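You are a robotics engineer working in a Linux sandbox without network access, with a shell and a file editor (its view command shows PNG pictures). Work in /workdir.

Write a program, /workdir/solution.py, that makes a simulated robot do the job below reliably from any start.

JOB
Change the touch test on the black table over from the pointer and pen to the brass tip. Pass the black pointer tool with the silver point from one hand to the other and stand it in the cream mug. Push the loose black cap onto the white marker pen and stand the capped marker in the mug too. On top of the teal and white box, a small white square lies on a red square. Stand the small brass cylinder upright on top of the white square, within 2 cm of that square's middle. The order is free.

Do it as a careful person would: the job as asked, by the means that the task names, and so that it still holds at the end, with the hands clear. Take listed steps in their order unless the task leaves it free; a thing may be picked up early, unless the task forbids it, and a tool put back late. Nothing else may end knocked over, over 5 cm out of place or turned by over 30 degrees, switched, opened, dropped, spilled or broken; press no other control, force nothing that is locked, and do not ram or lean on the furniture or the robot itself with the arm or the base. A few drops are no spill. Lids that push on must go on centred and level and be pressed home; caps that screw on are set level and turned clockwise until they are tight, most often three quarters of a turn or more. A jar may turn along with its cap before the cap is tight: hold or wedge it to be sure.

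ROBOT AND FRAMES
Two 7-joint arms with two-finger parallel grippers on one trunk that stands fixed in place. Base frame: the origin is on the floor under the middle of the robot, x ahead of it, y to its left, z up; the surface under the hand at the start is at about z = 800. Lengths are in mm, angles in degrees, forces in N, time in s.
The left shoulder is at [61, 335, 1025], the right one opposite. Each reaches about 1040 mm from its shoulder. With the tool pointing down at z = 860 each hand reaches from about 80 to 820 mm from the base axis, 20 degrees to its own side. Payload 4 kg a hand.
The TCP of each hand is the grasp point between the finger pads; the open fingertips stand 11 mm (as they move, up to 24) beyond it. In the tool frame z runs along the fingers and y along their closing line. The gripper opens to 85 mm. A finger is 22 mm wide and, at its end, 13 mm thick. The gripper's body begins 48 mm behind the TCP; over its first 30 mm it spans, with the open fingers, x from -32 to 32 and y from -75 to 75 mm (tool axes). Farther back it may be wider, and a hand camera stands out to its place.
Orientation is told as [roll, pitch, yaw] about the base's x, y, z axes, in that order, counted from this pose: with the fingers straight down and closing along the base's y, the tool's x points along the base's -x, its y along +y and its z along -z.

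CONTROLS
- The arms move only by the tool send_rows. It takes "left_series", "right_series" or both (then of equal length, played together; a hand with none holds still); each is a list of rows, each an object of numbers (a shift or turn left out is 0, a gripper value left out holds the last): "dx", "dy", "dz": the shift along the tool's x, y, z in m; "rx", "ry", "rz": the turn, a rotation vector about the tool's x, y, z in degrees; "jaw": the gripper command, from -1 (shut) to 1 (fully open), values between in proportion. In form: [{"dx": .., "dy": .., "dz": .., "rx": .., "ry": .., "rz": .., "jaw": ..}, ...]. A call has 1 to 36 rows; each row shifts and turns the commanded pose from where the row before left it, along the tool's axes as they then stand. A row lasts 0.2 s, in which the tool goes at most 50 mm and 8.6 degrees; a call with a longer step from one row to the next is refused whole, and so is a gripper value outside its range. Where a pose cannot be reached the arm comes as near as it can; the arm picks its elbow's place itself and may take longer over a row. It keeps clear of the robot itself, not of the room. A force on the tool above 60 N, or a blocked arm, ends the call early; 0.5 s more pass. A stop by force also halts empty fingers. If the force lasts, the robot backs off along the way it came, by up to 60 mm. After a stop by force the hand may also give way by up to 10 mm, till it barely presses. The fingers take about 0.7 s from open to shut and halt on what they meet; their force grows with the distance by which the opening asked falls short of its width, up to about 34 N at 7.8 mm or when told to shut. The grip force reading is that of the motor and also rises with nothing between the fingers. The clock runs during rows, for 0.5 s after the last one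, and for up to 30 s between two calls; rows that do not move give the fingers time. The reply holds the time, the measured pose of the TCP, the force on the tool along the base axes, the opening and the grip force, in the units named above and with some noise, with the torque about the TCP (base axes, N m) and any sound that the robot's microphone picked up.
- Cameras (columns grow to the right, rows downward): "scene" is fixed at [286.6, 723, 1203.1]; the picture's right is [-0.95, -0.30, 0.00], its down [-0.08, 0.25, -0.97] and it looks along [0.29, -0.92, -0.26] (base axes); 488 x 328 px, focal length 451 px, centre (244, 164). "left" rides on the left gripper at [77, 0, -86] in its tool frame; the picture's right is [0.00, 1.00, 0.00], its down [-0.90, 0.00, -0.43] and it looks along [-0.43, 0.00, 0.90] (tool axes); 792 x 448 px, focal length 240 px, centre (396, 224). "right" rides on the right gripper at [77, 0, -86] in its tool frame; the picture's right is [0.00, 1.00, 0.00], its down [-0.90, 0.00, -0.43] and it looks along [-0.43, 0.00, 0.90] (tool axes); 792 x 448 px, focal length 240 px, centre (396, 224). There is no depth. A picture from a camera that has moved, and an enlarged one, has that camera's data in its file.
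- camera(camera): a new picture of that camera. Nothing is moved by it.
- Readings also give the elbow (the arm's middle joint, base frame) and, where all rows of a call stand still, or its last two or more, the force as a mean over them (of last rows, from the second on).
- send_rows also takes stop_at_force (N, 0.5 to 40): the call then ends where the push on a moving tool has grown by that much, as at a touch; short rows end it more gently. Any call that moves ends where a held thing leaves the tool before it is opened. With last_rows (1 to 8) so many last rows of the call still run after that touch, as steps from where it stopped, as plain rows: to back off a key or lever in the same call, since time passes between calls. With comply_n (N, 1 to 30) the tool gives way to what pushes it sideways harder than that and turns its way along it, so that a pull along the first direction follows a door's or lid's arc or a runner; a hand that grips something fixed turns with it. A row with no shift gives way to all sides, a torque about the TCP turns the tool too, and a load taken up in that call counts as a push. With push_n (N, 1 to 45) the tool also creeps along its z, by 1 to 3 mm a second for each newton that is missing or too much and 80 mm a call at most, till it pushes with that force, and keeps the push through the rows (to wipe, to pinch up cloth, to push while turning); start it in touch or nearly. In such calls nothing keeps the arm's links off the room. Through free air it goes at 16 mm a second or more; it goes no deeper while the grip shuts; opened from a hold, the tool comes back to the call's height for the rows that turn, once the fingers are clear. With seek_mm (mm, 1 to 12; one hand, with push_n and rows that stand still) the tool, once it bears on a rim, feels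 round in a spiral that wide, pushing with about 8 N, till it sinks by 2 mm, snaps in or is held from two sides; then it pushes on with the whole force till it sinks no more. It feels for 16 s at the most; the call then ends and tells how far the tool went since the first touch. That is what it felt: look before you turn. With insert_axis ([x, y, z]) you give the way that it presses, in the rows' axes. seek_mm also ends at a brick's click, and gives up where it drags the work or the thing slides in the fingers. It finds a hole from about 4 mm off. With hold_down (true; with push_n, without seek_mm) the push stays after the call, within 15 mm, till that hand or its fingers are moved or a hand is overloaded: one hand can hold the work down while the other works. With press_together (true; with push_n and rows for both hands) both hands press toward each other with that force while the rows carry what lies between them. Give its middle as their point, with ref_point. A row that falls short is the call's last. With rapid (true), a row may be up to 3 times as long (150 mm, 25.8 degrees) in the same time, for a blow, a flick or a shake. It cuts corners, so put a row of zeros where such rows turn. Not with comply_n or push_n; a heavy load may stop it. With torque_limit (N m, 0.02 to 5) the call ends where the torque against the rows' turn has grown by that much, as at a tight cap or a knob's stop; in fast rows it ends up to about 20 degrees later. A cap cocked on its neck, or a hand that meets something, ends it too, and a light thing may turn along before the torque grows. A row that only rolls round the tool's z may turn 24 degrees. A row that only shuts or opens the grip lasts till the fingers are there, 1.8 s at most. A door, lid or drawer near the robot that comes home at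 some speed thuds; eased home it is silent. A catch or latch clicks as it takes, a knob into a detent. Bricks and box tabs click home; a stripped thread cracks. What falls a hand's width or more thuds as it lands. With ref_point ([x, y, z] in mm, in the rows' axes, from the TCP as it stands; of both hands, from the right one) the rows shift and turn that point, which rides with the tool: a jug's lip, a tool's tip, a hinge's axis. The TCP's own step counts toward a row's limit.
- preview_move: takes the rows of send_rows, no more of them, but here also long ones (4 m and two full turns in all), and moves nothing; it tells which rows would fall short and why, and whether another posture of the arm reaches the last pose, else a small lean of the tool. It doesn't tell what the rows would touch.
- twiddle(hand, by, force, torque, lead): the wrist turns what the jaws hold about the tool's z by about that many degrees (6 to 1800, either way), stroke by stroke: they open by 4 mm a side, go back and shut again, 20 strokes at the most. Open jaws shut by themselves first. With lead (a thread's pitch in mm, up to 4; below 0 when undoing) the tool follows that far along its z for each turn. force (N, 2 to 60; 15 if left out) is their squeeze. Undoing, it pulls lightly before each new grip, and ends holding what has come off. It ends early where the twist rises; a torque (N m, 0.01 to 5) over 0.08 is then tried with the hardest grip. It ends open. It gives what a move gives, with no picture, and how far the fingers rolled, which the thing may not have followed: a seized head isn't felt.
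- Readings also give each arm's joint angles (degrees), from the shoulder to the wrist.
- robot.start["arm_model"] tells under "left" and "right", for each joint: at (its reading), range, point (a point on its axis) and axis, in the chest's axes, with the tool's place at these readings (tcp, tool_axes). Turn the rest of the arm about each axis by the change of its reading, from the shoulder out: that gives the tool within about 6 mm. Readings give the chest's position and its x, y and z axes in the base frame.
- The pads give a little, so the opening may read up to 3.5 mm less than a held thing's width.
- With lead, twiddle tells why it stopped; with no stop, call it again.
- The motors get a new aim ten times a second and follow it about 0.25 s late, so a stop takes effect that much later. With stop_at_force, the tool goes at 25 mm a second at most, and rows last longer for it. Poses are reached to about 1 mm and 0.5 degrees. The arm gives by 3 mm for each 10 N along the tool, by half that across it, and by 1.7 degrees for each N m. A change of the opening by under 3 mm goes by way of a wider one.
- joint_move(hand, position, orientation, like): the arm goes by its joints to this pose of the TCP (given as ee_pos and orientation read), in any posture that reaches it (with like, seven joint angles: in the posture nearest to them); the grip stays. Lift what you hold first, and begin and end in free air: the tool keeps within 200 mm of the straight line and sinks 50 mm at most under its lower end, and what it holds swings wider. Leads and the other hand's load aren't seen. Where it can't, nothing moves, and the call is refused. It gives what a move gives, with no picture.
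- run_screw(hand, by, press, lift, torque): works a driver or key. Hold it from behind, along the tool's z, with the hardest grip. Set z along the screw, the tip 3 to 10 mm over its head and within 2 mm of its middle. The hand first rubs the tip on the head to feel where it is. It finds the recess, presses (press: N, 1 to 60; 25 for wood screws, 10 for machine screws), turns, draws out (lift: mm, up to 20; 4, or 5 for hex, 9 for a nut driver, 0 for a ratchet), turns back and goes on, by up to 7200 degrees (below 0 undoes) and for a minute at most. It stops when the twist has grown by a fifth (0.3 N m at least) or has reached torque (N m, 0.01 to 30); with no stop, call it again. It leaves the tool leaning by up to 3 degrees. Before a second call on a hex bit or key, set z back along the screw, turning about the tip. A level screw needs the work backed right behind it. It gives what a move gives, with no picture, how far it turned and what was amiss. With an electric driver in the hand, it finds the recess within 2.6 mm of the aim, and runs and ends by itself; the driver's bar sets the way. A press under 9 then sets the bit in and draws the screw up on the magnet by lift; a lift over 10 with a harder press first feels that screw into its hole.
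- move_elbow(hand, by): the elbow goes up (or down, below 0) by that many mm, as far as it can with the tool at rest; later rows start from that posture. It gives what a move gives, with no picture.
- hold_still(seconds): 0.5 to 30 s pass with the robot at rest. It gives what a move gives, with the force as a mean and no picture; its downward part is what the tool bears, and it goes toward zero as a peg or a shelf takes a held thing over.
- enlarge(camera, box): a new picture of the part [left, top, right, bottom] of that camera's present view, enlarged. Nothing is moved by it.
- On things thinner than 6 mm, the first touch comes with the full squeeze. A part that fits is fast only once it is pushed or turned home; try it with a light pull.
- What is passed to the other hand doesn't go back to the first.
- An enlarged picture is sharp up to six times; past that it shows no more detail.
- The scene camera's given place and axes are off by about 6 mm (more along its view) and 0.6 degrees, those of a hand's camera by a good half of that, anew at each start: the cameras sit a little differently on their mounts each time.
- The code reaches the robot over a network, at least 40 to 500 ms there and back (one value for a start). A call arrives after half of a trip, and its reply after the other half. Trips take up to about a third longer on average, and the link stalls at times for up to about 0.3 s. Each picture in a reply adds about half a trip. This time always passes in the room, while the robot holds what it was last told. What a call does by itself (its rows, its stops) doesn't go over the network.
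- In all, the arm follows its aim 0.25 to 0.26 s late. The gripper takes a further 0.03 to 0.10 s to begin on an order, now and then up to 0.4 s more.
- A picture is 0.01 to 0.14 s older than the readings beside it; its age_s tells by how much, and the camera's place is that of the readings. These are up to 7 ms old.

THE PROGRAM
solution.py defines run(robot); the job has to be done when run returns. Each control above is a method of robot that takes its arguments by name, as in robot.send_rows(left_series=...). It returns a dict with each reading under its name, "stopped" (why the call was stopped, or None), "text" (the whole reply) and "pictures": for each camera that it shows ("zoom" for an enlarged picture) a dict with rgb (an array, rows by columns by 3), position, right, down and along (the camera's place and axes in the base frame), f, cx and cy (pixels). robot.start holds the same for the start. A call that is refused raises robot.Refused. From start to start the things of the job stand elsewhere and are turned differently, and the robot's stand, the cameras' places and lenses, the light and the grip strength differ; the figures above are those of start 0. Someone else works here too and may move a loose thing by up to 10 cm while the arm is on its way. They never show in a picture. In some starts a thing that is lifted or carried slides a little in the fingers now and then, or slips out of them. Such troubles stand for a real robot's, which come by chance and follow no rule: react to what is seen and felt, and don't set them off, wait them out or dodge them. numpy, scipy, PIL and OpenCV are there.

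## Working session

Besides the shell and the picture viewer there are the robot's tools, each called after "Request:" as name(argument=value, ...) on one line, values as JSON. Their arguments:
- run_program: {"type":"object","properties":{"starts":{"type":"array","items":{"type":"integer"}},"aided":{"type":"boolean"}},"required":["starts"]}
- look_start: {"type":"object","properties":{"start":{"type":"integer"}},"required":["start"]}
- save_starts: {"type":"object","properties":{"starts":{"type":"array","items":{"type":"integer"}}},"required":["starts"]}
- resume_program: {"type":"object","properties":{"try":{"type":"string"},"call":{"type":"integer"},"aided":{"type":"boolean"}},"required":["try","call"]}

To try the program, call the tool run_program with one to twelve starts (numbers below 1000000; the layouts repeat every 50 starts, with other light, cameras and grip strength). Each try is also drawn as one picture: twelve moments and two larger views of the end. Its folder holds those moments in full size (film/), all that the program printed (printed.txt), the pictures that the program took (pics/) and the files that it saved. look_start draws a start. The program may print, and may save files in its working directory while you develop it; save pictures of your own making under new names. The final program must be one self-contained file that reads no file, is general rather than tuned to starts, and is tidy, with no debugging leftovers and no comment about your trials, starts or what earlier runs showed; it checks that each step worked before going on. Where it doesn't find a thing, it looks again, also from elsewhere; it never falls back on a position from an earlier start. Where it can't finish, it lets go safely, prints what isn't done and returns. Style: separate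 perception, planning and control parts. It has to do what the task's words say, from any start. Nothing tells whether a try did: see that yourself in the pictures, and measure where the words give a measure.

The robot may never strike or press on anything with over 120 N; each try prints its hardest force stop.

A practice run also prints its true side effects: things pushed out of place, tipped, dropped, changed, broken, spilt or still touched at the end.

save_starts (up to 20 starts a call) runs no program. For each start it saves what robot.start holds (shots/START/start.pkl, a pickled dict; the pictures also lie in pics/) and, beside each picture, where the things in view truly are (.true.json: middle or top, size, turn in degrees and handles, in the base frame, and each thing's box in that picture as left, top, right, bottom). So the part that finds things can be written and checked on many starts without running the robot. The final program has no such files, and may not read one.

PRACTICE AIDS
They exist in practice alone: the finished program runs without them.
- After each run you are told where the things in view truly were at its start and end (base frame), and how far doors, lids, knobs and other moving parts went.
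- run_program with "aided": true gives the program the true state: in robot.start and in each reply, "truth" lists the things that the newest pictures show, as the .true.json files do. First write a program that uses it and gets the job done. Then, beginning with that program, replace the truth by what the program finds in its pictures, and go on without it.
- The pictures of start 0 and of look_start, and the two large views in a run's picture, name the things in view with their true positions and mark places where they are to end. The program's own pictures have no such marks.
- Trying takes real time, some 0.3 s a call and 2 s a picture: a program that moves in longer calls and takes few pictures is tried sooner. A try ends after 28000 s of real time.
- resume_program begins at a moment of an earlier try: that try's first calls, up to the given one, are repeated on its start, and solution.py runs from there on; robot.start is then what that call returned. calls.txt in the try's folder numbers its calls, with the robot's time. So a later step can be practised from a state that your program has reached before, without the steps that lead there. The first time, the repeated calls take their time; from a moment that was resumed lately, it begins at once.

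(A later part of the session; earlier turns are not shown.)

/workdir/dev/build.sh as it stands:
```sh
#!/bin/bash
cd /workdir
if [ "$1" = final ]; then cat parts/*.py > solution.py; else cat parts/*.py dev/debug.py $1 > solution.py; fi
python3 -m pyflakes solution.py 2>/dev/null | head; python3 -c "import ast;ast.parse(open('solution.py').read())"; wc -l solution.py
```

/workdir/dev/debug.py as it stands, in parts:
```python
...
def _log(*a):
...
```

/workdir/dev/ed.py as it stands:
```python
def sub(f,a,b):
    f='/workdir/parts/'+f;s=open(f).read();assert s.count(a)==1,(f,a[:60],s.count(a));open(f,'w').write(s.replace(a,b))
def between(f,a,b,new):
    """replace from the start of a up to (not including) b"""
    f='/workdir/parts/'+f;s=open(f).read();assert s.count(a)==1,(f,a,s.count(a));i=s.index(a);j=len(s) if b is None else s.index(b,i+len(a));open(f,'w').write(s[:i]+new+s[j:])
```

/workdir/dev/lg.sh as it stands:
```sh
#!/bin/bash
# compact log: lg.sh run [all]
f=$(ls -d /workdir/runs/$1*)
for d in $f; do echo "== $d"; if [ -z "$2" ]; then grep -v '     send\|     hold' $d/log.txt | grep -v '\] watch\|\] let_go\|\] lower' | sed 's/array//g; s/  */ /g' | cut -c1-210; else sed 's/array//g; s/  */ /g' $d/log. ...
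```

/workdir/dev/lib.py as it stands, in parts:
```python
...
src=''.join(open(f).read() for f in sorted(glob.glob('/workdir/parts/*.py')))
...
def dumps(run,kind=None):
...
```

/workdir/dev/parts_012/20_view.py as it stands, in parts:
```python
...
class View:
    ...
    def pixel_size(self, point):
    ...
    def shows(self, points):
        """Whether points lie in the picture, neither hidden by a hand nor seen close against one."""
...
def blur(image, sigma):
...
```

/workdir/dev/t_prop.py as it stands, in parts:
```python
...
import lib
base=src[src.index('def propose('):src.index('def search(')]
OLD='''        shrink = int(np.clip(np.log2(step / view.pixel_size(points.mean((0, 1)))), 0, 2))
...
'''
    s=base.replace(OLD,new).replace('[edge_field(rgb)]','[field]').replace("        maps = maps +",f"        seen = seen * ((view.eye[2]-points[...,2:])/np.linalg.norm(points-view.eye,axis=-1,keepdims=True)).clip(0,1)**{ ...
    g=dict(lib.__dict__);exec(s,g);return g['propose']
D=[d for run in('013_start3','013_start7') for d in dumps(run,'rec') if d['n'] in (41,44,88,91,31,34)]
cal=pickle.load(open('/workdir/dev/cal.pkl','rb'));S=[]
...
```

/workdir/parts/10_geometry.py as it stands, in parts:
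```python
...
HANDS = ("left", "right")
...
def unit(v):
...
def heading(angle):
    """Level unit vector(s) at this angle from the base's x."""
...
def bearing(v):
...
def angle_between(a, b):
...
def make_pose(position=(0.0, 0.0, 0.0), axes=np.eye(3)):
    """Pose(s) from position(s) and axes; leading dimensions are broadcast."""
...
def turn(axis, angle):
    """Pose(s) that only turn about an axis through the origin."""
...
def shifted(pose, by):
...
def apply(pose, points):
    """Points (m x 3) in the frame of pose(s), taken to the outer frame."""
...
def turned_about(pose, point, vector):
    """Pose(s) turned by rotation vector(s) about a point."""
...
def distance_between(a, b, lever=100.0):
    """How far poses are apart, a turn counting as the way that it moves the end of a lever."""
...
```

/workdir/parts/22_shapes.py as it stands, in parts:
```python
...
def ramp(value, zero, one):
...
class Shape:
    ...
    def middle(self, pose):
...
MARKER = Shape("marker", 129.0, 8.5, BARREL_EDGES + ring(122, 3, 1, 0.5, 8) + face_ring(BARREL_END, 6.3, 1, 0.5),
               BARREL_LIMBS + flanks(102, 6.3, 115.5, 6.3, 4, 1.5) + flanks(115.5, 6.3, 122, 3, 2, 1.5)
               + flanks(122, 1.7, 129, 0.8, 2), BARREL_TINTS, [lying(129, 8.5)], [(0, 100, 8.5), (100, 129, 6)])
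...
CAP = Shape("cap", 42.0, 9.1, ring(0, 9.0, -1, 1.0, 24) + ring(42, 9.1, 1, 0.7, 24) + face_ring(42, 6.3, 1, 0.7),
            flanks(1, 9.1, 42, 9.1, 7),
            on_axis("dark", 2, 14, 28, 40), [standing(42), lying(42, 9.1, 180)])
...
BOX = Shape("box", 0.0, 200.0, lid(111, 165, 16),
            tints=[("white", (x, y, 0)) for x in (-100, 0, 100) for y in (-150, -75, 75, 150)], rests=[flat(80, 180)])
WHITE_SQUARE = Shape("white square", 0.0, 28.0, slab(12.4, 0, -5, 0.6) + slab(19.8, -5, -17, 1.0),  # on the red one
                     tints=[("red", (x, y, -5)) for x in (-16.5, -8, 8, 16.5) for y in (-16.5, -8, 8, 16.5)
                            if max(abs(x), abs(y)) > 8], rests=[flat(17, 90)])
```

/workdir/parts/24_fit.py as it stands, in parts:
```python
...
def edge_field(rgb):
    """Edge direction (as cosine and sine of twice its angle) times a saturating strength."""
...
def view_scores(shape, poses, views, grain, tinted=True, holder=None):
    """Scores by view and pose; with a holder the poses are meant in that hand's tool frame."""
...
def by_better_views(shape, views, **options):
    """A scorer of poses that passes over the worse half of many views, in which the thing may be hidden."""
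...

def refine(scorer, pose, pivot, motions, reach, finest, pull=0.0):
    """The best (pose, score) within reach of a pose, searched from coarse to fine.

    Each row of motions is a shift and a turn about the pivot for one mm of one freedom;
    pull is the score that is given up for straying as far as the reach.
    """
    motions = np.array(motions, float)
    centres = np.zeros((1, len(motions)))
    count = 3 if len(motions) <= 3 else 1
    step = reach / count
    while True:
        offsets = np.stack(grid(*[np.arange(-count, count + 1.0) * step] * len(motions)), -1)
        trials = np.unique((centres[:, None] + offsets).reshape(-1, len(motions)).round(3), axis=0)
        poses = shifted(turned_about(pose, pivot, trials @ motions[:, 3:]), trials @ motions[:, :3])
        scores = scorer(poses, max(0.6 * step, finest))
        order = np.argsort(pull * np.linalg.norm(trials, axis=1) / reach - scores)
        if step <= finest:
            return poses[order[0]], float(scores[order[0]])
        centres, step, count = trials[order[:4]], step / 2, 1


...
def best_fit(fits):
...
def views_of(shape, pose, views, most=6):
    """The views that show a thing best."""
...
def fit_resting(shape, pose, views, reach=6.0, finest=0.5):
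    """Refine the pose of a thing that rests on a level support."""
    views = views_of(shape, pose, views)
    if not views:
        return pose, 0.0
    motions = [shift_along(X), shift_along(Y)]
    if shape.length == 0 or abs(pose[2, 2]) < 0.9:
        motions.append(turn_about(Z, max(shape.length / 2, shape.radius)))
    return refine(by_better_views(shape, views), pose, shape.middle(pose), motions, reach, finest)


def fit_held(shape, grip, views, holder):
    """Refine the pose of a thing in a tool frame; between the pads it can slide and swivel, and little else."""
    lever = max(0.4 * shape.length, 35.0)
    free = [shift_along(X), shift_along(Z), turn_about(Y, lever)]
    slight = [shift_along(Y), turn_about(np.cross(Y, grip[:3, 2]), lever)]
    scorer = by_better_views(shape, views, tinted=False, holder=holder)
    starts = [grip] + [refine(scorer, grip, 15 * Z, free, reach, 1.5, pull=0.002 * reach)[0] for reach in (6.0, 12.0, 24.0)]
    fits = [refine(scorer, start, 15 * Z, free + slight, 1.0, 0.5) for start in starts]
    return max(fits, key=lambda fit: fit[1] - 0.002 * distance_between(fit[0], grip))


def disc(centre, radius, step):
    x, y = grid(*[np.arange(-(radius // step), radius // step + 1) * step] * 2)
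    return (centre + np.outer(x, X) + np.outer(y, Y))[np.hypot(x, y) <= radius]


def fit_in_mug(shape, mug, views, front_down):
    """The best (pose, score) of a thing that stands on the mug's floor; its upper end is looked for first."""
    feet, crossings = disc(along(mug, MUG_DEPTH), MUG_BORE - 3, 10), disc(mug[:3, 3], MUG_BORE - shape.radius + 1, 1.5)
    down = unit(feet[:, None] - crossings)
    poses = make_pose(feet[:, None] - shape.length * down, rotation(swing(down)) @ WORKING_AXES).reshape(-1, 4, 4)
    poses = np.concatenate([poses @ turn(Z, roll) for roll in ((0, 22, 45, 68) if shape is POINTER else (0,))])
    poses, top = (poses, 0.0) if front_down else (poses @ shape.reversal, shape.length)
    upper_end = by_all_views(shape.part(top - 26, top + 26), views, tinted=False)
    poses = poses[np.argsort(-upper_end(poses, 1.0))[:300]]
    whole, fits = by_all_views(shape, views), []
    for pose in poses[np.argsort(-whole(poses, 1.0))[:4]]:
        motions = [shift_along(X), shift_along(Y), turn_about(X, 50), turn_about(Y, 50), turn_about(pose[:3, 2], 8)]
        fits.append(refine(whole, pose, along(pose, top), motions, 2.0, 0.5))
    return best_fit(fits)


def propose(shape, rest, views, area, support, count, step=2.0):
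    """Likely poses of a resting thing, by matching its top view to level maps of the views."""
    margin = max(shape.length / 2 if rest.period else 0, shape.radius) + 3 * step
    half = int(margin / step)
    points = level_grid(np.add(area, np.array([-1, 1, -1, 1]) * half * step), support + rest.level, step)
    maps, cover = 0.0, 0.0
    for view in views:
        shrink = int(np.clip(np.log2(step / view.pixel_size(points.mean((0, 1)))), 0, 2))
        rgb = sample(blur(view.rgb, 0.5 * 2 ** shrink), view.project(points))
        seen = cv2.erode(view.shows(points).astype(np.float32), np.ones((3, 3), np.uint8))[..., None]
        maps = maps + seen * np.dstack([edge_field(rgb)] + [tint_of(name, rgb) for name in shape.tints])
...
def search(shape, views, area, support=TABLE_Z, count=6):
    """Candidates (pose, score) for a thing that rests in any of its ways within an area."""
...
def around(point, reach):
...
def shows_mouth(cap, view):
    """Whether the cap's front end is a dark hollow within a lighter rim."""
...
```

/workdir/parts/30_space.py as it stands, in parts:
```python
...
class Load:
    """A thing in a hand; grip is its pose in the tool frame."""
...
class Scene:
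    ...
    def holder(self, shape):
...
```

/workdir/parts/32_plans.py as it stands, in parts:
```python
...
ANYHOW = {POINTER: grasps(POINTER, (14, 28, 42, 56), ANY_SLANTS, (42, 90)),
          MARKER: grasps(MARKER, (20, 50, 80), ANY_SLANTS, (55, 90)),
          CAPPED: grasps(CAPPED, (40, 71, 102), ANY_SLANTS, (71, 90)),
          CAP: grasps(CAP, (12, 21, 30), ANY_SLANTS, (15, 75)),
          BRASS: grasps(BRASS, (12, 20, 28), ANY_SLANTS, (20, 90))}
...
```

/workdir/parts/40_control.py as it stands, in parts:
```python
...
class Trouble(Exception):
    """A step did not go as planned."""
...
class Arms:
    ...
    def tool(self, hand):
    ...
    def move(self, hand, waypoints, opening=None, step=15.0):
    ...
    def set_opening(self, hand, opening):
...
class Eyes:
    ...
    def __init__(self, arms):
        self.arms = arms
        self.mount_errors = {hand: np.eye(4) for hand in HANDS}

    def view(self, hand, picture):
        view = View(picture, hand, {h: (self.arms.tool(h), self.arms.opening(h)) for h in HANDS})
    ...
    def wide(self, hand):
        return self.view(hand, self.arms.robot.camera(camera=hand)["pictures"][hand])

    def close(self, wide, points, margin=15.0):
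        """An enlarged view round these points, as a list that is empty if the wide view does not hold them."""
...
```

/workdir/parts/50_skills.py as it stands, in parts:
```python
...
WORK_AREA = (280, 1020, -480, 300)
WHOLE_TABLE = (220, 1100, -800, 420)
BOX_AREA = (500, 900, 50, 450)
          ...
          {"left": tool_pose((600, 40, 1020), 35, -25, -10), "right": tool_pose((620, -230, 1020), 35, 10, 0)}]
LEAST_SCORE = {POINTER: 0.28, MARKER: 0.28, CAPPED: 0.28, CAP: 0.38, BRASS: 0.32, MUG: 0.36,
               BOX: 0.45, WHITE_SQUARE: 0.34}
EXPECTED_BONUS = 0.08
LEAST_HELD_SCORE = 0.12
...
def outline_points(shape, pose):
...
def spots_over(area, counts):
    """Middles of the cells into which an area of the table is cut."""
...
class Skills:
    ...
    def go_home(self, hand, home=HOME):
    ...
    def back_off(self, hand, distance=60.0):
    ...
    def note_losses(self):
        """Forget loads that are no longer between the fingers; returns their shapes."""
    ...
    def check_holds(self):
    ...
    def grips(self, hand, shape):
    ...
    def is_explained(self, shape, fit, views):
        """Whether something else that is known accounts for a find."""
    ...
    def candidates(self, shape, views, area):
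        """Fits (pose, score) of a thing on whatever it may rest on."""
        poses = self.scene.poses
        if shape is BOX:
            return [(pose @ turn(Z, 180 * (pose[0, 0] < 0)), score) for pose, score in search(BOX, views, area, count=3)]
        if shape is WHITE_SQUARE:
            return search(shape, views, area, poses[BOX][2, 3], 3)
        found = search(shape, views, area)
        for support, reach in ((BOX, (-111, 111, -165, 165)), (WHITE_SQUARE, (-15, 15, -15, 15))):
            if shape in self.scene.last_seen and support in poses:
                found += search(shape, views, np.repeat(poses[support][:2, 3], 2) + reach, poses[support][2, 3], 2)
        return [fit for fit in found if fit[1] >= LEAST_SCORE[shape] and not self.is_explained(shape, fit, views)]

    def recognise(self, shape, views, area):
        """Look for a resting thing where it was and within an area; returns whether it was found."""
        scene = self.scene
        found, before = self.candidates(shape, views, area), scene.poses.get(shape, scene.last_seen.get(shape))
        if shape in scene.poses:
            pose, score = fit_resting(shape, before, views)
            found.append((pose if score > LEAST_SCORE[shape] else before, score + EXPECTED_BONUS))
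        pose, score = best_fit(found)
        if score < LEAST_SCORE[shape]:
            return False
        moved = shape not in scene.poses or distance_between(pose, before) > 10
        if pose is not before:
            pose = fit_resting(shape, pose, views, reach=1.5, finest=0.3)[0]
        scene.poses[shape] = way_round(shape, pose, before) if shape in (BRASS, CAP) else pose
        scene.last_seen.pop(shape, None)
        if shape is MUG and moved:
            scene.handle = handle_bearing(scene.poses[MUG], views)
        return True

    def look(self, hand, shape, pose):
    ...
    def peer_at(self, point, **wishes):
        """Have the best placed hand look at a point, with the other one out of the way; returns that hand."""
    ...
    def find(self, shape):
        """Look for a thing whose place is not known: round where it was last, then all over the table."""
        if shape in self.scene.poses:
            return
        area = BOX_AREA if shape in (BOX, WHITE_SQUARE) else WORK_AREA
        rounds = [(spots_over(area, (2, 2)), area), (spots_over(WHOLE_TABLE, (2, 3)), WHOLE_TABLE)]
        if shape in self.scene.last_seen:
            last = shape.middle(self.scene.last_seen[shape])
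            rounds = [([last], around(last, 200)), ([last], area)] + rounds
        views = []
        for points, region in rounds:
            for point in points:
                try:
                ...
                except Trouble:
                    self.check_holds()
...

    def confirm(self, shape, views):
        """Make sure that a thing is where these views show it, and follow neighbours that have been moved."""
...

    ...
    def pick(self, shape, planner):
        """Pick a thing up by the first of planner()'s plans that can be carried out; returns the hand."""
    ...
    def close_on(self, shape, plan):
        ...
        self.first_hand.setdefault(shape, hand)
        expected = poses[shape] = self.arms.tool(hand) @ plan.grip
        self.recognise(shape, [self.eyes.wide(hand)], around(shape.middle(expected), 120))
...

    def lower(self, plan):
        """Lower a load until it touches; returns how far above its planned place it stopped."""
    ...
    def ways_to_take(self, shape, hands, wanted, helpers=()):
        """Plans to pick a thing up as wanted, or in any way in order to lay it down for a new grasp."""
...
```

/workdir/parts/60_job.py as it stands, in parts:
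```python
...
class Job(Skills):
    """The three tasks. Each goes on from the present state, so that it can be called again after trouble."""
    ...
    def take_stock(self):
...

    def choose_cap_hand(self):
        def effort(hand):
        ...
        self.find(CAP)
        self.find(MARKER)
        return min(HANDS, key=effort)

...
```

```bash
cd /workdir/dev && sed -i "s/cover + 0.2/cover + 0.5/" t_prop.py; timeout 570 python3 t_prop.py "[('pic',2,1.5,0),('pic',1,1.0,0)]" > o1.txt & timeout 570 python3 t_prop.py "[('pic',2,1.0,0),('fine',2,1.5,0)]" > o2.txt; wait; cat o1.txt o2.txt
```

```text
('pic', 2, 1.5, 0) lying cap [0, 99, 7, 99, 2, 99] cap [] poi [4, 5, 5] mar [] bra [] mug [] 68
('pic', 1, 1.0, 0) lying cap [1, 99, 15, 99, 9, 99] cap [] poi [2, 4, 5] mar [] bra [] mug [] 50
('pic', 2, 1.0, 0) lying cap [0, 99, 10, 99, 3, 99] cap [] poi [3, 4, 4] mar [] bra [] mug [] 69
('fine', 2, 1.5, 0) lying cap [0, 99, 99, 99, 1, 99] cap [] poi [4, 4] mar [] bra [] mug [] 118
```

```bash
cd /workdir/dev && cat > t_x.py <<'E'
from lib import *
import lib
base=src[src.index('def propose('):src.index('def search(')]
def variant(p,sig):
    s=base.replace('[edge_field(rgb)]',f'[(lambda f:blur(f*np.linalg.norm(f,axis=-1,keepdims=True)**{p},{sig}))(edge_field(rgb))]')
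    g=dict(lib.__dict__);exec(s,g);return g['propose']
cases=[]
for run in('013_start3','013_start7'):
    for d in dumps(run,'rec'):
        if d['n'] in (41,44,88,91,31,34,52,78):
            t=d['truth'];p=make_pose((*t['centre'][:2],800))@turn(Z,t['yaw']+90)@CAP.rests[1].pose
            for v in d['views']:
                if v.shows(apply(p,CAP.points)).mean()>.9 and not any(np.allclose(v.eye,c[0].eye) for c in cases):
                    p2,s=fit_resting(CAP,p,[v],2,.5)
                    if s>.2:cases.append((v,p2,s))
print([(round(float(angle_between(v.eye-p[:3,3],Z))),round(v.pixel_size(p[:3,3]),1).item(),round(s,2)) for v,p,s in cases])
for step,pw,sig in [(1,0,.1),(1,1,.8),(1,2,1),(1,2,1.5),(1.3,2,1)]:
    f=variant(pw,sig);out=f'{step,pw,sig}';t0=time.time()
    for v,p,s in cases:
        P=f(CAP,CAP.rests[1],[v],around(p[:3,3]+30,160),800,12,step)
        F=[fit_resting(CAP,q,[v],3*step,1.) for q in P]
        e=np.array([np.linalg.norm(CAP.middle(q)-CAP.middle(p)) for q,_ in F]);sc=np.array([s for _,s in F])
        k=np.flatnonzero(e<6)
        out+=f' | {k[0] if len(k) else "-"} {sc[k].max(initial=0):.2f}/{sc[e>=6].max():.2f}'
    print(out,round(time.time()-t0))
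E
python3 t_x.py
```

```text
[(34, 1.0, 0.46), (24, 0.8, 0.42), (9, 0.7, 0.51), (48, 1.2, 0.43), (39, 0.8, 0.56), (62, 1.2, 0.45), (78, 2.5, 0.52)]
(1, 0, 0.1) | 0 0.44/0.26 | 6 0.28/0.30 | 0 0.40/0.27 | - 0.00/0.43 | 0 0.17/0.25 | - 0.00/0.31 | - 0.00/0.23 2
(1, 1, 0.8) | 0 0.45/0.36 | - 0.00/0.11 | 0 0.40/0.28 | - 0.00/0.46 | 0 0.14/0.33 | - 0.00/0.40 | - 0.00/0.26 2
(1, 2, 1) | 1 0.45/0.36 | - 0.00/0.11 | 0 0.40/0.28 | - 0.00/0.46 | 2 0.14/0.33 | - 0.00/0.43 | - 0.00/0.26 2
(1, 2, 1.5) | 1 0.45/0.36 | - 0.00/0.11 | 0 0.40/0.28 | - 0.00/0.47 | 2 0.14/0.33 | - 0.00/0.40 | - 0.00/0.26 2
(1.3, 2, 1) | 6 0.46/0.37 | - 0.00/0.15 | 0 0.40/0.29 | - 0.00/0.47 | 1 0.36/0.37 | - 0.00/0.39 | - 0.00/0.26 2
```

```bash
cd /workdir/dev && cat > e1.py <<'E'
from ed import *
sub('24_fit.py','def refine(scorer, pose, pivot, motions, reach, finest, pull=0.0):','def refine(scorer, pose, pivot, motions, reach, finest, count=3, pull=0.0):')
sub('24_fit.py','''    Each row of motions is a shift and a turn about the pivot for one mm of one freedom;
    pull is the score that is given up for straying as far as the reach.''','''    Each row of motions is a shift and a turn about the pivot for one mm of one freedom. The first
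    grid has count steps each way; pull is the score that is given up for straying as far as the reach.''')
sub('24_fit.py','''    count = 3 if len(motions) <= 3 else 1
''','')
sub('24_fit.py','''    return refine(by_better_views(shape, views), pose, shape.middle(pose), motions, reach, finest)''','''    count = int(np.ceil(reach)) if shape is CAP else 3    # the cap's highlights mislead a coarse search
    return refine(by_better_views(shape, views), pose, shape.middle(pose), motions, reach, finest, count)''')
sub('24_fit.py','free + slight, 1.0, 0.5) for','free + slight, 1.0, 0.5, 1) for')
sub('24_fit.py','motions, 2.0, 0.5))','motions, 2.0, 0.5, 1))')
sub('24_fit.py','''def propose(shape, rest, views, area, support, count, step=2.0):
    """Likely poses of a resting thing, by matching its top view to level maps of the views."""
''','''def propose(shape, rest, views, area, support, count):
    """Likely poses of a resting thing, by matching its top view to level maps of the views."""
    step = 1.0 if shape is CAP and rest.period else 2.0
    count = round(count * 2 / step)
''')
# doubtful finds are enlarged
sub('40_control.py','''        self.mount_errors = {hand: np.eye(4) for hand in HANDS}
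''','''        self.mount_errors = {hand: np.eye(4) for hand in HANDS}
        self.latest = {}
''')
sub('40_control.py','''        return self.view(hand, self.arms.robot.camera(camera=hand)["pictures"][hand])
''','''        self.latest[hand] = self.view(hand, self.arms.robot.camera(camera=hand)["pictures"][hand])
        return self.latest[hand]

    def is_current(self, view):
        """Whether this is a wide view from where its camera still is."""
        return view is self.latest.get(view.hand) and distance_between(view.hands[view.hand][0], self.arms.tool(view.hand)) < 1
''')
between('50_skills.py','        return [fit for fit in found if fit[1] >= LEAST_SCORE[shape]','    def recognise(','''        found = sorted((fit for fit in found if fit[1] > LEAST_SCORE[shape] - DOUBT), key=lambda fit: -fit[1])
        return list(itertools.islice((fit for fit in found if not self.is_explained(shape, fit, views)), 3))

    def second_look(self, shape, fit, views):
        """A doubtful find, judged anew with an enlargement if a camera is still in place."""
        pose, score = fit
        wides = [view for view in views_of(shape, pose, views) if self.eyes.is_current(view)]
        if score > LEAST_SCORE[shape] + 2 * DOUBT or not wides:
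            return fit
        return fit_resting(shape, pose, views + self.eyes.close(wides[0], outline_points(shape, pose)), reach=3.0)

''')
between('50_skills.py','        found, before = self.candidates','        if score < LEAST_SCORE[shape]:\n            return False','''        pose, score, before = None, 0.0, scene.poses.get(shape, scene.last_seen.get(shape))
        if shape in scene.poses:
            pose, score = fit_resting(shape, before, views)
            pose, score = pose if score > LEAST_SCORE[shape] else before, score + EXPECTED_BONUS
        for fit in self.candidates(shape, views, area):
            if fit[1] > score:
                pose, score = best_fit([(pose, score), self.second_look(shape, fit, views)])
''')
sub('50_skills.py','EXPECTED_BONUS = 0.08','EXPECTED_BONUS = DOUBT = 0.08')
sub('50_skills.py','CAP: 0.38','CAP: 0.33')
between('50_skills.py','        area = BOX_AREA if shape in (BOX, WHITE_SQUARE) else WORK_AREA','    def confirm(','''        spots = spots_over(BOX_AREA, (1, 2)) if shape in (BOX, WHITE_SQUARE) else spots_over(TABLE_AREA, (3, 4))
        first = shape.middle(self.scene.last_seen[shape]) if shape in self.scene.last_seen else spots.mean(0)
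        ring_round = [first + 110 * heading(angle) for angle in (0, 120, 240)]
        views = []
        for spot in [first, first, *ring_round, *sorted(spots, key=lambda spot: np.linalg.norm(spot - first))]:
            try:
                hand = self.peer_at(spot + 20 * Z, used=[view.eye for view in views[-1:]], slant=20)
            except Trouble:
                self.check_holds()
                continue
            views.append(self.eyes.wide(hand))
            if self.recognise(shape, views[-1:], around(spot, 200)):
                return
        raise Trouble(f"the {shape.name} was not found")

''')
sub('50_skills.py','WHOLE_TABLE = (220, 1100, -800, 420)','TABLE_AREA = (220, 1030, -700, 400)')
between('50_skills.py','        expected = poses[shape] = self.arms.tool(hand) @ plan.grip','    def lower(','''        held, slide = self.arms.tool(hand) @ plan.grip, 0.0
        if shape.length > 100:
            slide = slide_along(shape, held, self.eyes.wide(hand), LEAST_SCORE[shape])
        if not self.grips(hand, shape) or abs(slide) > 14:
            poses[shape] = held @ make_pose(slide * Z)
            self.arms.set_opening(hand, plan.opening)
            self.back_off(hand)
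            raise Trouble(f"the fingers did not close properly on the {shape.name}")
        del poses[shape]
        self.scene.loads[hand] = Load(shape, plan.grip @ make_pose(slide * Z))

''')
sub('24_fit.py','def disc(centre','''def slide_along(shape, pose, view, least):
    """How far along its own axis a thing lies from a pose; zero unless the view clearly shows otherwise."""
    slides = np.arange(-100.0, 101.0)
    poses = np.concatenate([shifted(pose, by * pose[:3, 1]) @ make_pose(np.outer(slides, Z)) for by in (-1, 0, 1)])
    scores = view_scores(shape, poses, [view], 0.7)[0].reshape(3, -1).max(0) - 0.06 * ramp(np.abs(slides), 0, 15)
    return slides[scores.argmax()] if scores.max() > least - 0.06 else 0.0


def disc(centre''')
# which end of a fallen cap is open
sub('60_job.py','''    def choose_cap_hand(self):''','''    def find_cap_mouth(self):
        """Look at one end of the cap to see whether it is the open one."""
        self.find(CAP)
        cap = self.scene.poses[CAP]
        hand = self.peer_at(CAP.middle(cap), facing=cap[:3, 2])
        views = self.look(hand, CAP, cap)
        self.confirm(CAP, views)
        cap = self.scene.poses[CAP]
        facing = cap if (views[0].eye - CAP.middle(cap)) @ cap[:3, 2] > 0 else cap @ CAP.reversal
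        self.scene.poses[CAP] = facing if shows_mouth(facing, views[-1]) else facing @ CAP.reversal

    def choose_cap_hand(self):''')
E
python3 e1.py; grep -n "def stow_marker" -A18 ../parts/60_job.py | head -5; grep -n "def recognise" -A24 ../parts/50_skills.py
```

```text
128:    def stow_marker(self):
129-        self.free_hands(MARKER, CAP, CAPPED)
130-        if not self.capped:
131-            cap_hand = self.choose_cap_hand()
132-            marker_hand = OTHER[cap_hand]
168:    def recognise(self, shape, views, area):
169-        """Look for a resting thing where it was and within an area; returns whether it was found."""
170-        scene = self.scene
171-        pose, score, before = None, 0.0, scene.poses.get(shape, scene.last_seen.get(shape))
172-        if shape in scene.poses:
173-            pose, score = fit_resting(shape, before, views)
174-            pose, score = pose if score > LEAST_SCORE[shape] else before, score + EXPECTED_BONUS
175-        for fit in self.candidates(shape, views, area):
176-            if fit[1] > score:
177-                pose, score = best_fit([(pose, score), self.second_look(shape, fit, views)])
178-        if score < LEAST_SCORE[shape]:
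179-            return False
180-        moved = shape not in scene.poses or distance_between(pose, before) > 10
181-        if pose is not before:
182-            pose = fit_resting(shape, pose, views, reach=1.5, finest=0.3)[0]
183-        scene.poses[shape] = way_round(shape, pose, before) if shape in (BRASS, CAP) else pose
184-        scene.last_seen.pop(shape, None)
185-        if shape is MUG and moved:
186-            scene.handle = handle_bearing(scene.poses[MUG], views)
187-        return True
188-
189-    def look(self, hand, shape, pose):
190-        wide = self.eyes.wide(hand)
191-        return [wide] + self.eyes.close(wide, outline_points(shape, pose))
192-
```

```bash
cd /workdir/dev && cat > e1.py <<'E'
from ed import *
sub('60_job.py','''        if not self.capped:
            cap_hand =''','''        if not self.capped:
            if self.scene.holder(CAP) is None:
                self.find(CAP)
                if CAP in self.first_hand or abs(self.scene.poses[CAP][2, 2]) < 0.9:
                    self.find_cap_mouth()
            cap_hand =''')
sub('60_job.py','''        self.find(CAP)
        cap = self.scene.poses[CAP]
        hand =''','''        cap = self.scene.poses[CAP]
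        hand =''')
sub('60_job.py','''        self.find(CAP)
        self.find(MARKER)
''','''        self.find(MARKER)
''')
E
python3 e1.py; cat > s_cap.py <<'E'

_sl = Job.second_look
def _second(self, shape, fit, views):
    r = _sl(self, shape, fit, views); _log('   second', shape.name, shape.middle(fit[0]), f'{fit[1]:.2f} -> {r[1]:.2f}'); return r
Job.second_look = _second
def _do(self):
    self.take_stock()
    for n in range(4):
      try:
        hand = self.pick(CAP, lambda: self.ways_to_take(CAP, HANDS, lambda _: ANYHOW[CAP]))
        t = self.arms.tool(hand)
        self.arms.move(hand, [turned_about(shifted(t, 20 * Z), t[:3, 3], 35 * unit(t[:3, 1] * (1, 1, 0)) * (1 if t[2,0] < 0.3 else -1))])
        self.arms.set_opening(hand, 40); self.arms.set_opening(hand, 0); self.note_losses()
        self.find(CAP)
        b = self.scene.poses[CAP]
        self.find_cap_mouth()
        _log('MOUTH', round(float(bearing(b[:3, 2]))), round(float(bearing(self.scene.poses[CAP][:3, 2]))))
      except Trouble as e: _log('T', e)
    self.go_home('left'); self.go_home('right')
Job.do = _do
E
./build.sh dev/s_cap.py
```

```text
2189 solution.py
```

Request:
run_program(starts=[53,7,14], aided=true)

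```text
start 53: the program ran to its end; ended at 168 s after 95 calls; force stops 0; side effects: none; picture: runs/014_start53/film.png
truly, at the start (base frame, mm): black pointer tool middle [868.0, -35.0, 811.0], turned 28.0 degrees; mug middle [643.0, -187.0, 847.0], turned 88.0 degrees; white marker pen middle [572.0, -86.0, 808.0], turned -2.0 degrees; brass test cylinder middle [505.0, -74.0, 820.0], turned 128.0 degrees; white square middle [640.0, 240.0, 894.0], turned 0.0 degrees; black marker cap middle [449.0, -130.0, 821.0], turned 0.0 degrees; red test square middle [640.0, 240.0, 886.0], turned 0.0 degrees; lamp head middle [648.0, 335.0, 1375.0], turned to 0.0 degrees (shut -25.0, open 25.0); teal and white box middle [653.0, 267.0, 840.0], turned -1.0 degrees
truly, at the end (base frame, mm): black pointer tool middle [868.0, -35.0, 811.0], turned 28.0 degrees; mug middle [643.0, -187.0, 847.0], turned 88.0 degrees; white marker pen middle [572.0, -86.0, 808.0], turned -2.0 degrees; brass test cylinder middle [505.0, -74.0, 820.0], turned 128.0 degrees; white square middle [640.0, 240.0, 894.0], turned 0.0 degrees; black marker cap middle [437.0, -248.0, 808.0], turned 2.0 degrees; red test square middle [640.0, 240.0, 886.0], turned 0.0 degrees; teal and white box middle [653.0, 267.0, 840.0], turned -1.0 degrees; lower lamp arm middle [598.0, 563.0, 1084.0], turned to 0.0 degrees (shut -20.0, open 20.0); camera lead middle [828.0, 239.0, 1028.0]
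truly, parts that move: lamp head turns from -25 (shut) to 25 (open) degrees: 0 at the start, 0 to 0 on the way, 0 at the end; lamp swivel foot turns from -60 (shut) to 60 (open) degrees: 0 at the start, 0 to 0 on the way, 0 at the end; lower lamp arm turns from -20 (shut) to 20 (open) degrees: 0 at the start, 0 to 0 on the way, 0 at the end
placed 0 calls 95 cpu 49

start 7: the program ran to its end; ended at 180 s after 111 calls; force stops 0; side effects: none; picture: runs/014_start7/film.png
truly, at the start (base frame, mm): black pointer tool middle [741.0, -47.0, 811.0], turned 8.0 degrees; mug middle [661.0, -174.0, 847.0], turned -1.0 degrees; white marker pen middle [572.0, -136.0, 808.0], turned -2.0 degrees; brass test cylinder middle [449.0, 126.0, 820.0], turned -136.0 degrees; white square middle [640.0, 190.0, 894.0], turned 0.0 degrees; red test square middle [640.0, 190.0, 886.0], turned 0.0 degrees; lamp head middle [648.0, 285.0, 1375.0], turned to 0.0 degrees (shut -25.0, open 25.0); teal and white box middle [653.0, 217.0, 840.0], turned -1.0 degrees; black marker cap middle [449.0, -180.0, 821.0], turned 0.0 degrees; lower lamp arm middle [598.0, 513.0, 1084.0], turned to 0.0 degrees (shut -20.0, open 20.0); camera lead middle [828.0, 189.0, 1028.0]; lamp swivel foot middle [658.0, 428.0, 890.0], turned to 0.0 degrees (shut -60.0, open 60.0)
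truly, at the end (base frame, mm): black pointer tool middle [741.0, -47.0, 811.0], turned 8.0 degrees; mug middle [661.0, -174.0, 847.0], turned -1.0 degrees; white marker pen middle [572.0, -136.0, 808.0], turned -2.0 degrees; brass test cylinder middle [449.0, 126.0, 820.0], turned -136.0 degrees; white square middle [640.0, 190.0, 894.0], turned 0.0 degrees; black marker cap middle [615.0, -298.0, 808.0], turned -88.0 degrees; red test square middle [640.0, 190.0, 886.0], turned 0.0 degrees; teal and white box middle [653.0, 217.0, 840.0], turned -1.0 degrees; lamp swivel foot middle [658.0, 428.0, 890.0], turned to 0.0 degrees (shut -60.0, open 60.0); lower lamp arm middle [598.0, 513.0, 1084.0], turned to 0.0 degrees (shut -20.0, open 20.0); camera lead middle [828.0, 189.0, 1028.0]
truly, parts that move: lamp head turns from -25 (shut) to 25 (open) degrees: 0 at the start, 0 to 0 on the way, 0 at the end; lower lamp arm turns from -20 (shut) to 20 (open) degrees: 0 at the start, 0 to 0 on the way, 0 at the end; lamp swivel foot turns from -60 (shut) to 60 (open) degrees: 0 at the start, 0 to 0 on the way, 0 at the end
placed 0 calls 111 cpu 55

start 14: the program ran to its end; ended at 128 s after 96 calls; force stops 0; side effects: none; picture: runs/014_start14/film.png
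truly, at the start (base frame, mm): black pointer tool middle [802.0, 1.0, 811.0], turned -84.0 degrees; mug middle [569.0, -252.0, 847.0], turned -10.0 degrees; white marker pen middle [572.0, -86.0, 808.0], turned -2.0 degrees; brass test cylinder middle [497.0, 192.0, 820.0], turned 180.0 degrees; white square middle [640.0, 240.0, 894.0], turned 0.0 degrees; black marker cap middle [449.0, -130.0, 821.0], turned 0.0 degrees; lamp head middle [648.0, 335.0, 1375.0], turned to 0.0 degrees (shut -25.0, open 25.0); red test square middle [640.0, 240.0, 886.0], turned 0.0 degrees; teal and white box middle [653.0, 267.0, 840.0], turned -1.0 degrees; lower lamp arm middle [598.0, 563.0, 1084.0], turned to 0.0 degrees (shut -20.0, open 20.0); upper lamp arm middle [593.0, 569.0, 1245.0], turned to 0.0 degrees (shut -25.0, open 25.0); camera lead middle [828.0, 239.0, 1028.0]
truly, at the end (base frame, mm): black pointer tool middle [802.0, 1.0, 811.0], turned -84.0 degrees; mug middle [569.0, -252.0, 847.0], turned -10.0 degrees; white marker pen middle [572.0, -86.0, 808.0], turned -2.0 degrees; brass test cylinder middle [497.0, 192.0, 820.0], turned 180.0 degrees; white square middle [640.0, 240.0, 894.0], turned 0.0 degrees; black marker cap middle [447.0, -231.0, 808.0], turned 1.0 degrees; red test square middle [640.0, 240.0, 886.0], turned 0.0 degrees; teal and white box middle [653.0, 267.0, 840.0], turned -1.0 degrees; lamp swivel foot middle [658.0, 478.0, 890.0], turned to 0.0 degrees (shut -60.0, open 60.0); lower lamp arm middle [598.0, 563.0, 1084.0], turned to 0.0 degrees (shut -20.0, open 20.0); camera lead middle [828.0, 239.0, 1028.0]; upper lamp arm middle [593.0, 569.0, 1245.0], turned to 0.0 degrees (shut -25.0, open 25.0)
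truly, parts that move: lamp head turns from -25 (shut) to 25 (open) degrees: 0 at the start, 0 to 0 on the way, 0 at the end; lower lamp arm turns from -20 (shut) to 20 (open) degrees: 0 at the start, 0 to 0 on the way, 0 at the end; upper lamp arm turns from -25 (shut) to 25 (open) degrees: 0 at the start, 0 to 0 on the way, 0 at the end; lamp swivel foot turns from -60 (shut) to 60 (open) degrees: 0 at the start, 0 to 0 on the way, 0 at the end
placed 0 calls 96 cpu 53
```

```bash
cd /workdir/dev && ./lg.sh 014 | grep -v '\] *plan' | grep -v '^\[\(9\|1[0-3]\) ' | cut -c1-150
```

```text
== /workdir/runs/014_start14
[15 37s c24] recognise cap True 0.39 (([ 450.9, -129.5, 821. ]), 0, -1) ([449.0, -130.0, 821.0], 0.0, 0)
[29 59s c26] second cap [ 506.1 -311.3 809.1] 0.45 -> 0.45
[29 59s c26] recognise cap True 0.45 (([ 506.1, -311.3, 809.1]), -165, 0) ([447.0, -231.0, 808.0], 1.0, 90)
[34 63s c28] second cap [ 517.1 -303.3 809.1] 0.44 -> 0.46
[34 63s c28] recognise cap True 0.45 (([ 516.8, -302.6, 809.1]), -104, 0) ([447.0, -231.0, 808.0], 1.0, 90)
[34 63s c28] MOUTH -165 -104
[34 63s c28] pick cap
[39 69s c30] second cap [ 487.8 -250.6 809.1] 0.44 -> 0.44
[39 69s c30] recognise cap True 0.42 (([ 487.3, -249.4, 809.1]), -160, 0) ([447.0, -231.0, 808.0], 1.0, 90)
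[44 75s c33] second cap [ 518.3 -193.4 809.1] 0.44 -> 0.44
[44 75s c33] recognise cap True 0.44 (([ 518.5, -193.4, 809.1]), 142, 0) ([447.0, -231.0, 808.0], 1.0, 90)
[49 81s c35] second cap [ 479.5 -267.4 809.1] 0.43 -> 0.43
[49 81s c35] recognise cap True 0.43 (([ 480.8, -262.6, 809.1]), 162, 0) ([447.0, -231.0, 808.0], 1.0, 90)
[54 86s c37] second cap [ 509.8 -198.6 809.1] 0.40 -> 0.41
[54 86s c37] recognise cap True 0.41 (([ 510.3, -197.9, 809.1]), 152, 0) ([447.0, -231.0, 808.0], 1.0, 90)
[54 86s c37] TROUBLE in pick the cap does not stay in one place
[54 86s c37] T the cap does not stay in one place
[54 86s c37] pick cap
[59 91s c39] second cap [ 485.3 -268.9 809.1] 0.44 -> 0.44
[59 91s c39] recognise cap True 0.45 (([ 485.2, -269.5, 809.1]), 168, 0) ([447.0, -231.0, 808.0], 1.0, 90)
[64 96s c41] second cap [ 497.2 -218.5 809.1] 0.39 -> 0.41
[64 96s c41] recognise cap True 0.4 (([ 497.3, -217.9, 809.1]), 165, 0) ([447.0, -231.0, 808.0], 1.0, 90)
[69 101s c43] second cap [ 488.3 -251.9 809.1] 0.44 -> 0.46
[69 101s c44] recognise cap True 0.44 (([ 488.8, -251.4, 809.1]), 168, 0) ([447.0, -231.0, 808.0], 1.0, 90)
[74 105s c45] second cap [ 517.8 -194.4 809.1] 0.42 -> 0.43
[74 105s c45] recognise cap True 0.44 (([ 517.8, -194.4, 809.1]), 142, 0) ([447.0, -231.0, 808.0], 1.0, 90)
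[74 105s c45] TROUBLE in pick the cap does not stay in one place
[74 105s c45] T the cap does not stay in one place
[74 105s c45] pick cap
[79 110s c48] second cap [ 483.8 -258.4 809.1] 0.46 -> 0.46
[79 110s c48] recognise cap True 0.46 (([ 483.6, -258.9, 809.1]), 160, 0) ([447.0, -231.0, 808.0], 1.0, 90)
[84 115s c49] second cap [ 517.6 -193.9 809.1] 0.43 -> 0.41
[84 115s c49] recognise cap True 0.43 (([ 517.5, -193.9, 809.1]), 143, 0) ([447.0, -231.0, 808.0], 1.0, 90)
[89 119s c51] second cap [ 483.5 -258.9 809.1] 0.45 -> 0.45
[89 119s c51] recognise cap True 0.46 (([ 482. , -262.8, 809.1]), 161, 0) ([447.0, -231.0, 808.0], 1.0, 90)
[94 124s c53] second cap [ 510. -196.8 809.1] 0.41 -> 0.41
[94 124s c53] recognise cap True 0.42 (([ 509.7, -197.8, 809.1]), 153, 0) ([447.0, -231.0, 808.0], 1.0, 90)
[94 124s c53] TROUBLE in pick the cap does not stay in one place
[94 124s c53] T the cap does not stay in one place
[96 128s c54] END []
== /workdir/runs/014_start53
[17 42s c24] recognise cap True 0.52 (([ 449.5, -129.8, 821. ]), 0, -1) ([449.0, -130.0, 821.0], 0.0, 0)
[28 62s c26] second cap [381.9 -59.8 809.1] 0.56 -> 0.56
[28 62s c26] recognise cap True 0.52 (([381.7, -59.6, 809.1]), -52, 0) ([381.0, -61.0, 808.0], 38.0, 90)
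[32 67s c28] recognise cap True 0.42 (([381. , -59.3, 809.1]), -52, 0) ([381.0, -61.0, 808.0], 38.0, 90)
[32 67s c28] MOUTH -52 128
[32 67s c28] pick cap
[36 73s c31] recognise cap True 0.53 (([381.5, -59.5, 809.1]), 128, 0) ([381.0, -61.0, 808.0], 38.0, 90)
[48 93s c33] second cap [ 429.2 -162.6 809.1] 0.30 -> 0.35
[48 93s c33] recognise cap True 0.36 (([ 430.2, -161.4, 809.1]), 121, 0) ([429.0, -162.0, 808.0], 31.0, 90)
[52 99s c35] recognise cap True 0.55 (([ 430. , -161.7, 809.1]), 120, 0) ([429.0, -162.0, 808.0], 31.0, 90)
[52 99s c35] MOUTH 121 -60
[52 99s c35] pick cap
[56 105s c37] recognise cap True 0.32 (([ 430.2, -161.7, 809.1]), -59, 0) ([429.0, -162.0, 808.0], 31.0, 90)
[70 128s c39] second cap [537.1 -80.9 809.1] 0.40 -> 0.42
[70 128s c39] recognise cap True 0.4 (([536.9, -81.5, 809.1]), -11, 0) ([437.0, -248.0, 808.0], 2.0, 90)
[75 137s c41] second cap [530.9 -51.5 809.1] 0.42 -> 0.44
[75 137s c41] recognise cap True 0.44 (([532.2, -52.9, 809.1]), 52, 0) ([437.0, -248.0, 808.0], 2.0, 90)
[75 137s c41] MOUTH -11 52
[75 137s c41] pick cap
[80 144s c43] second cap [601.2 -90.9 809.1] 0.42 -> 0.43
[80 144s c43] recognise cap True 0.44 (([601.2, -91.4, 809.1]), -4, 0) ([437.0, -248.0, 808.0], 2.0, 90)
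[84 151s c45] second cap [ 579.2 -206.4 809.1] 0.52 -> 0.52
[84 151s c45] recognise cap True 0.54 (([ 579.8, -204.9, 809.1]), -15, 0) ([437.0, -248.0, 808.0], 2.0, 90)
[88 156s c47] second cap [ 605.8 -256.9 809.1] 0.50 -> 0.50
[88 156s c47] recognise cap True 0.51 (([ 606.2, -257.3, 809.1]), 40, 0) ([437.0, -248.0, 808.0], 2.0, 90)
[93 163s c49] second cap [ 575.2 -200.3 809.1] 0.48 -> 0.50
[93 163s c49] recognise cap True 0.49 (([ 575.9, -200.3, 809.1]), 17, 0) ([437.0, -248.0, 808.0], 2.0, 90)
[93 163s c49] TROUBLE in pick the cap does not stay in one place
[93 163s c49] T the cap does not stay in one place
[95 168s c50] END []
== /workdir/runs/014_start7
[16 39s c26] recognise cap True 0.45 (([ 450.8, -179.9, 821. ]), 0, -1) ([449.0, -180.0, 821.0], 0.0, 0)
[32 62s c28] second cap [ 484.7 -311.1 809.1] 0.46 -> 0.41
[32 62s c28] recognise cap True 0.46 (([ 484.7, -311.1, 809.1]), 109, 0) ([484.0, -312.0, 808.0], 19.0, 90)
[36 69s c31] recognise cap True 0.32 (([ 484.2, -310.8, 809.1]), 109, 0) ([484.0, -312.0, 808.0], 19.0, 90)
[36 69s c31] MOUTH 109 -71
[36 69s c31] pick cap
[40 78s c33] recognise cap True 0.3 (([ 484.3, -312.3, 809.1]), -71, 0) ([484.0, -312.0, 808.0], 19.0, 90)
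[51 96s c35] second cap [ 552.9 -404. 809.1] 0.49 -> 0.49
[51 96s c35] recognise cap True 0.51 (([ 552.7, -404. , 809.1]), -93, 0) ([554.0, -404.0, 808.0], 178.0, 90)
[55 103s c37] recognise cap True 0.42 (([ 553.7, -403.4, 809.1]), -92, 0) ([554.0, -404.0, 808.0], 178.0, 90)
[55 103s c37] MOUTH -93 -92
[55 103s c37] pick cap
[59 107s c40] recognise cap True 0.36 (([ 553.9, -403.3, 809.1]), -93, 0) ([554.0, -404.0, 808.0], 178.0, 90)
[73 126s c42] second cap [ 526.2 -354.4 809.1] 0.32 -> 0.33
[73 126s c42] recognise cap False None None ([526.0, -355.0, 808.0], 108.0, 90)
[76 133s c43] second cap [ 635.2 -223.4 809.1] 0.32 -> 0.32
[76 133s c43] recognise cap False None None ([526.0, -355.0, 808.0], 108.0, 90)
[80 137s c45] second cap [ 695.2 -242.4 821. ] 0.29 -> 0.27
[81 137s c45] second cap [ 661.2 -359.4 821. ] 0.28 -> 0.28
[81 137s c45] recognise cap False None None ([526.0, -355.0, 808.0], 108.0, 90)
[84 142s c47] second cap [ 525.2 -349.1 809.1] 0.51 -> 0.51
[84 142s c47] recognise cap True 0.52 (([ 524.6, -349.5, 809.1]), -165, 0) ([526.0, -355.0, 808.0], 108.0, 90)
[88 146s c49] recognise cap True 0.48 (([ 525.9, -354. , 809.1]), -162, 0) ([526.0, -355.0, 808.0], 108.0, 90)
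[88 146s c49] MOUTH -165 -162
[88 146s c49] pick cap
[92 151s c51] recognise cap True 0.45 (([ 526.3, -353.5, 809.1]), -163, 0) ([526.0, -355.0, 808.0], 108.0, 90)
[105 169s c53] second cap [ 615.5 -298. 809.1] 0.43 -> 0.41
[105 169s c53] recognise cap True 0.44 (([ 615.5, -298.5, 809.1]), -179, 0) ([615.0, -298.0, 808.0], -88.0, 90)
[109 175s c55] recognise cap True 0.43 (([ 615.2, -298.3, 809.1]), -179, 0) ([615.0, -298.0, 808.0], -88.0, 90)
[109 175s c55] MOUTH -179 1
[111 180s c55] END []
```

```bash
cd /workdir/dev && ls ../runs/014_start14/pics/*zoom.png | head -9 | tr '\n' ' '; python3 mont.py m1.png 4 0.55 $(ls ../runs/014_start14/pics/*zoom.png | sed -n '2p;4p;6p;8p') $(ls ../runs/014_start53/pics/*zoom.png | tail -9 | sed -n '1p;3p;5p;7p')  $(ls ../runs/014_start14/pics/*right.png | sed -n '5,8p')
```

```text
../runs/014_start14/pics/018_zoom.png ../runs/014_start14/pics/035_zoom.png ../runs/014_start14/pics/040_zoom.png ../runs/014_start14/pics/041_zoom.png ../runs/014_start14/pics/046_zoom.png ../runs/014_start14/pics/047_zoom.png ../runs/014_start14/pics/052_zoom.png ../runs/014_start14/pics/053_zoom.png ../runs/014_start14/pics/058_zoom.png 
```

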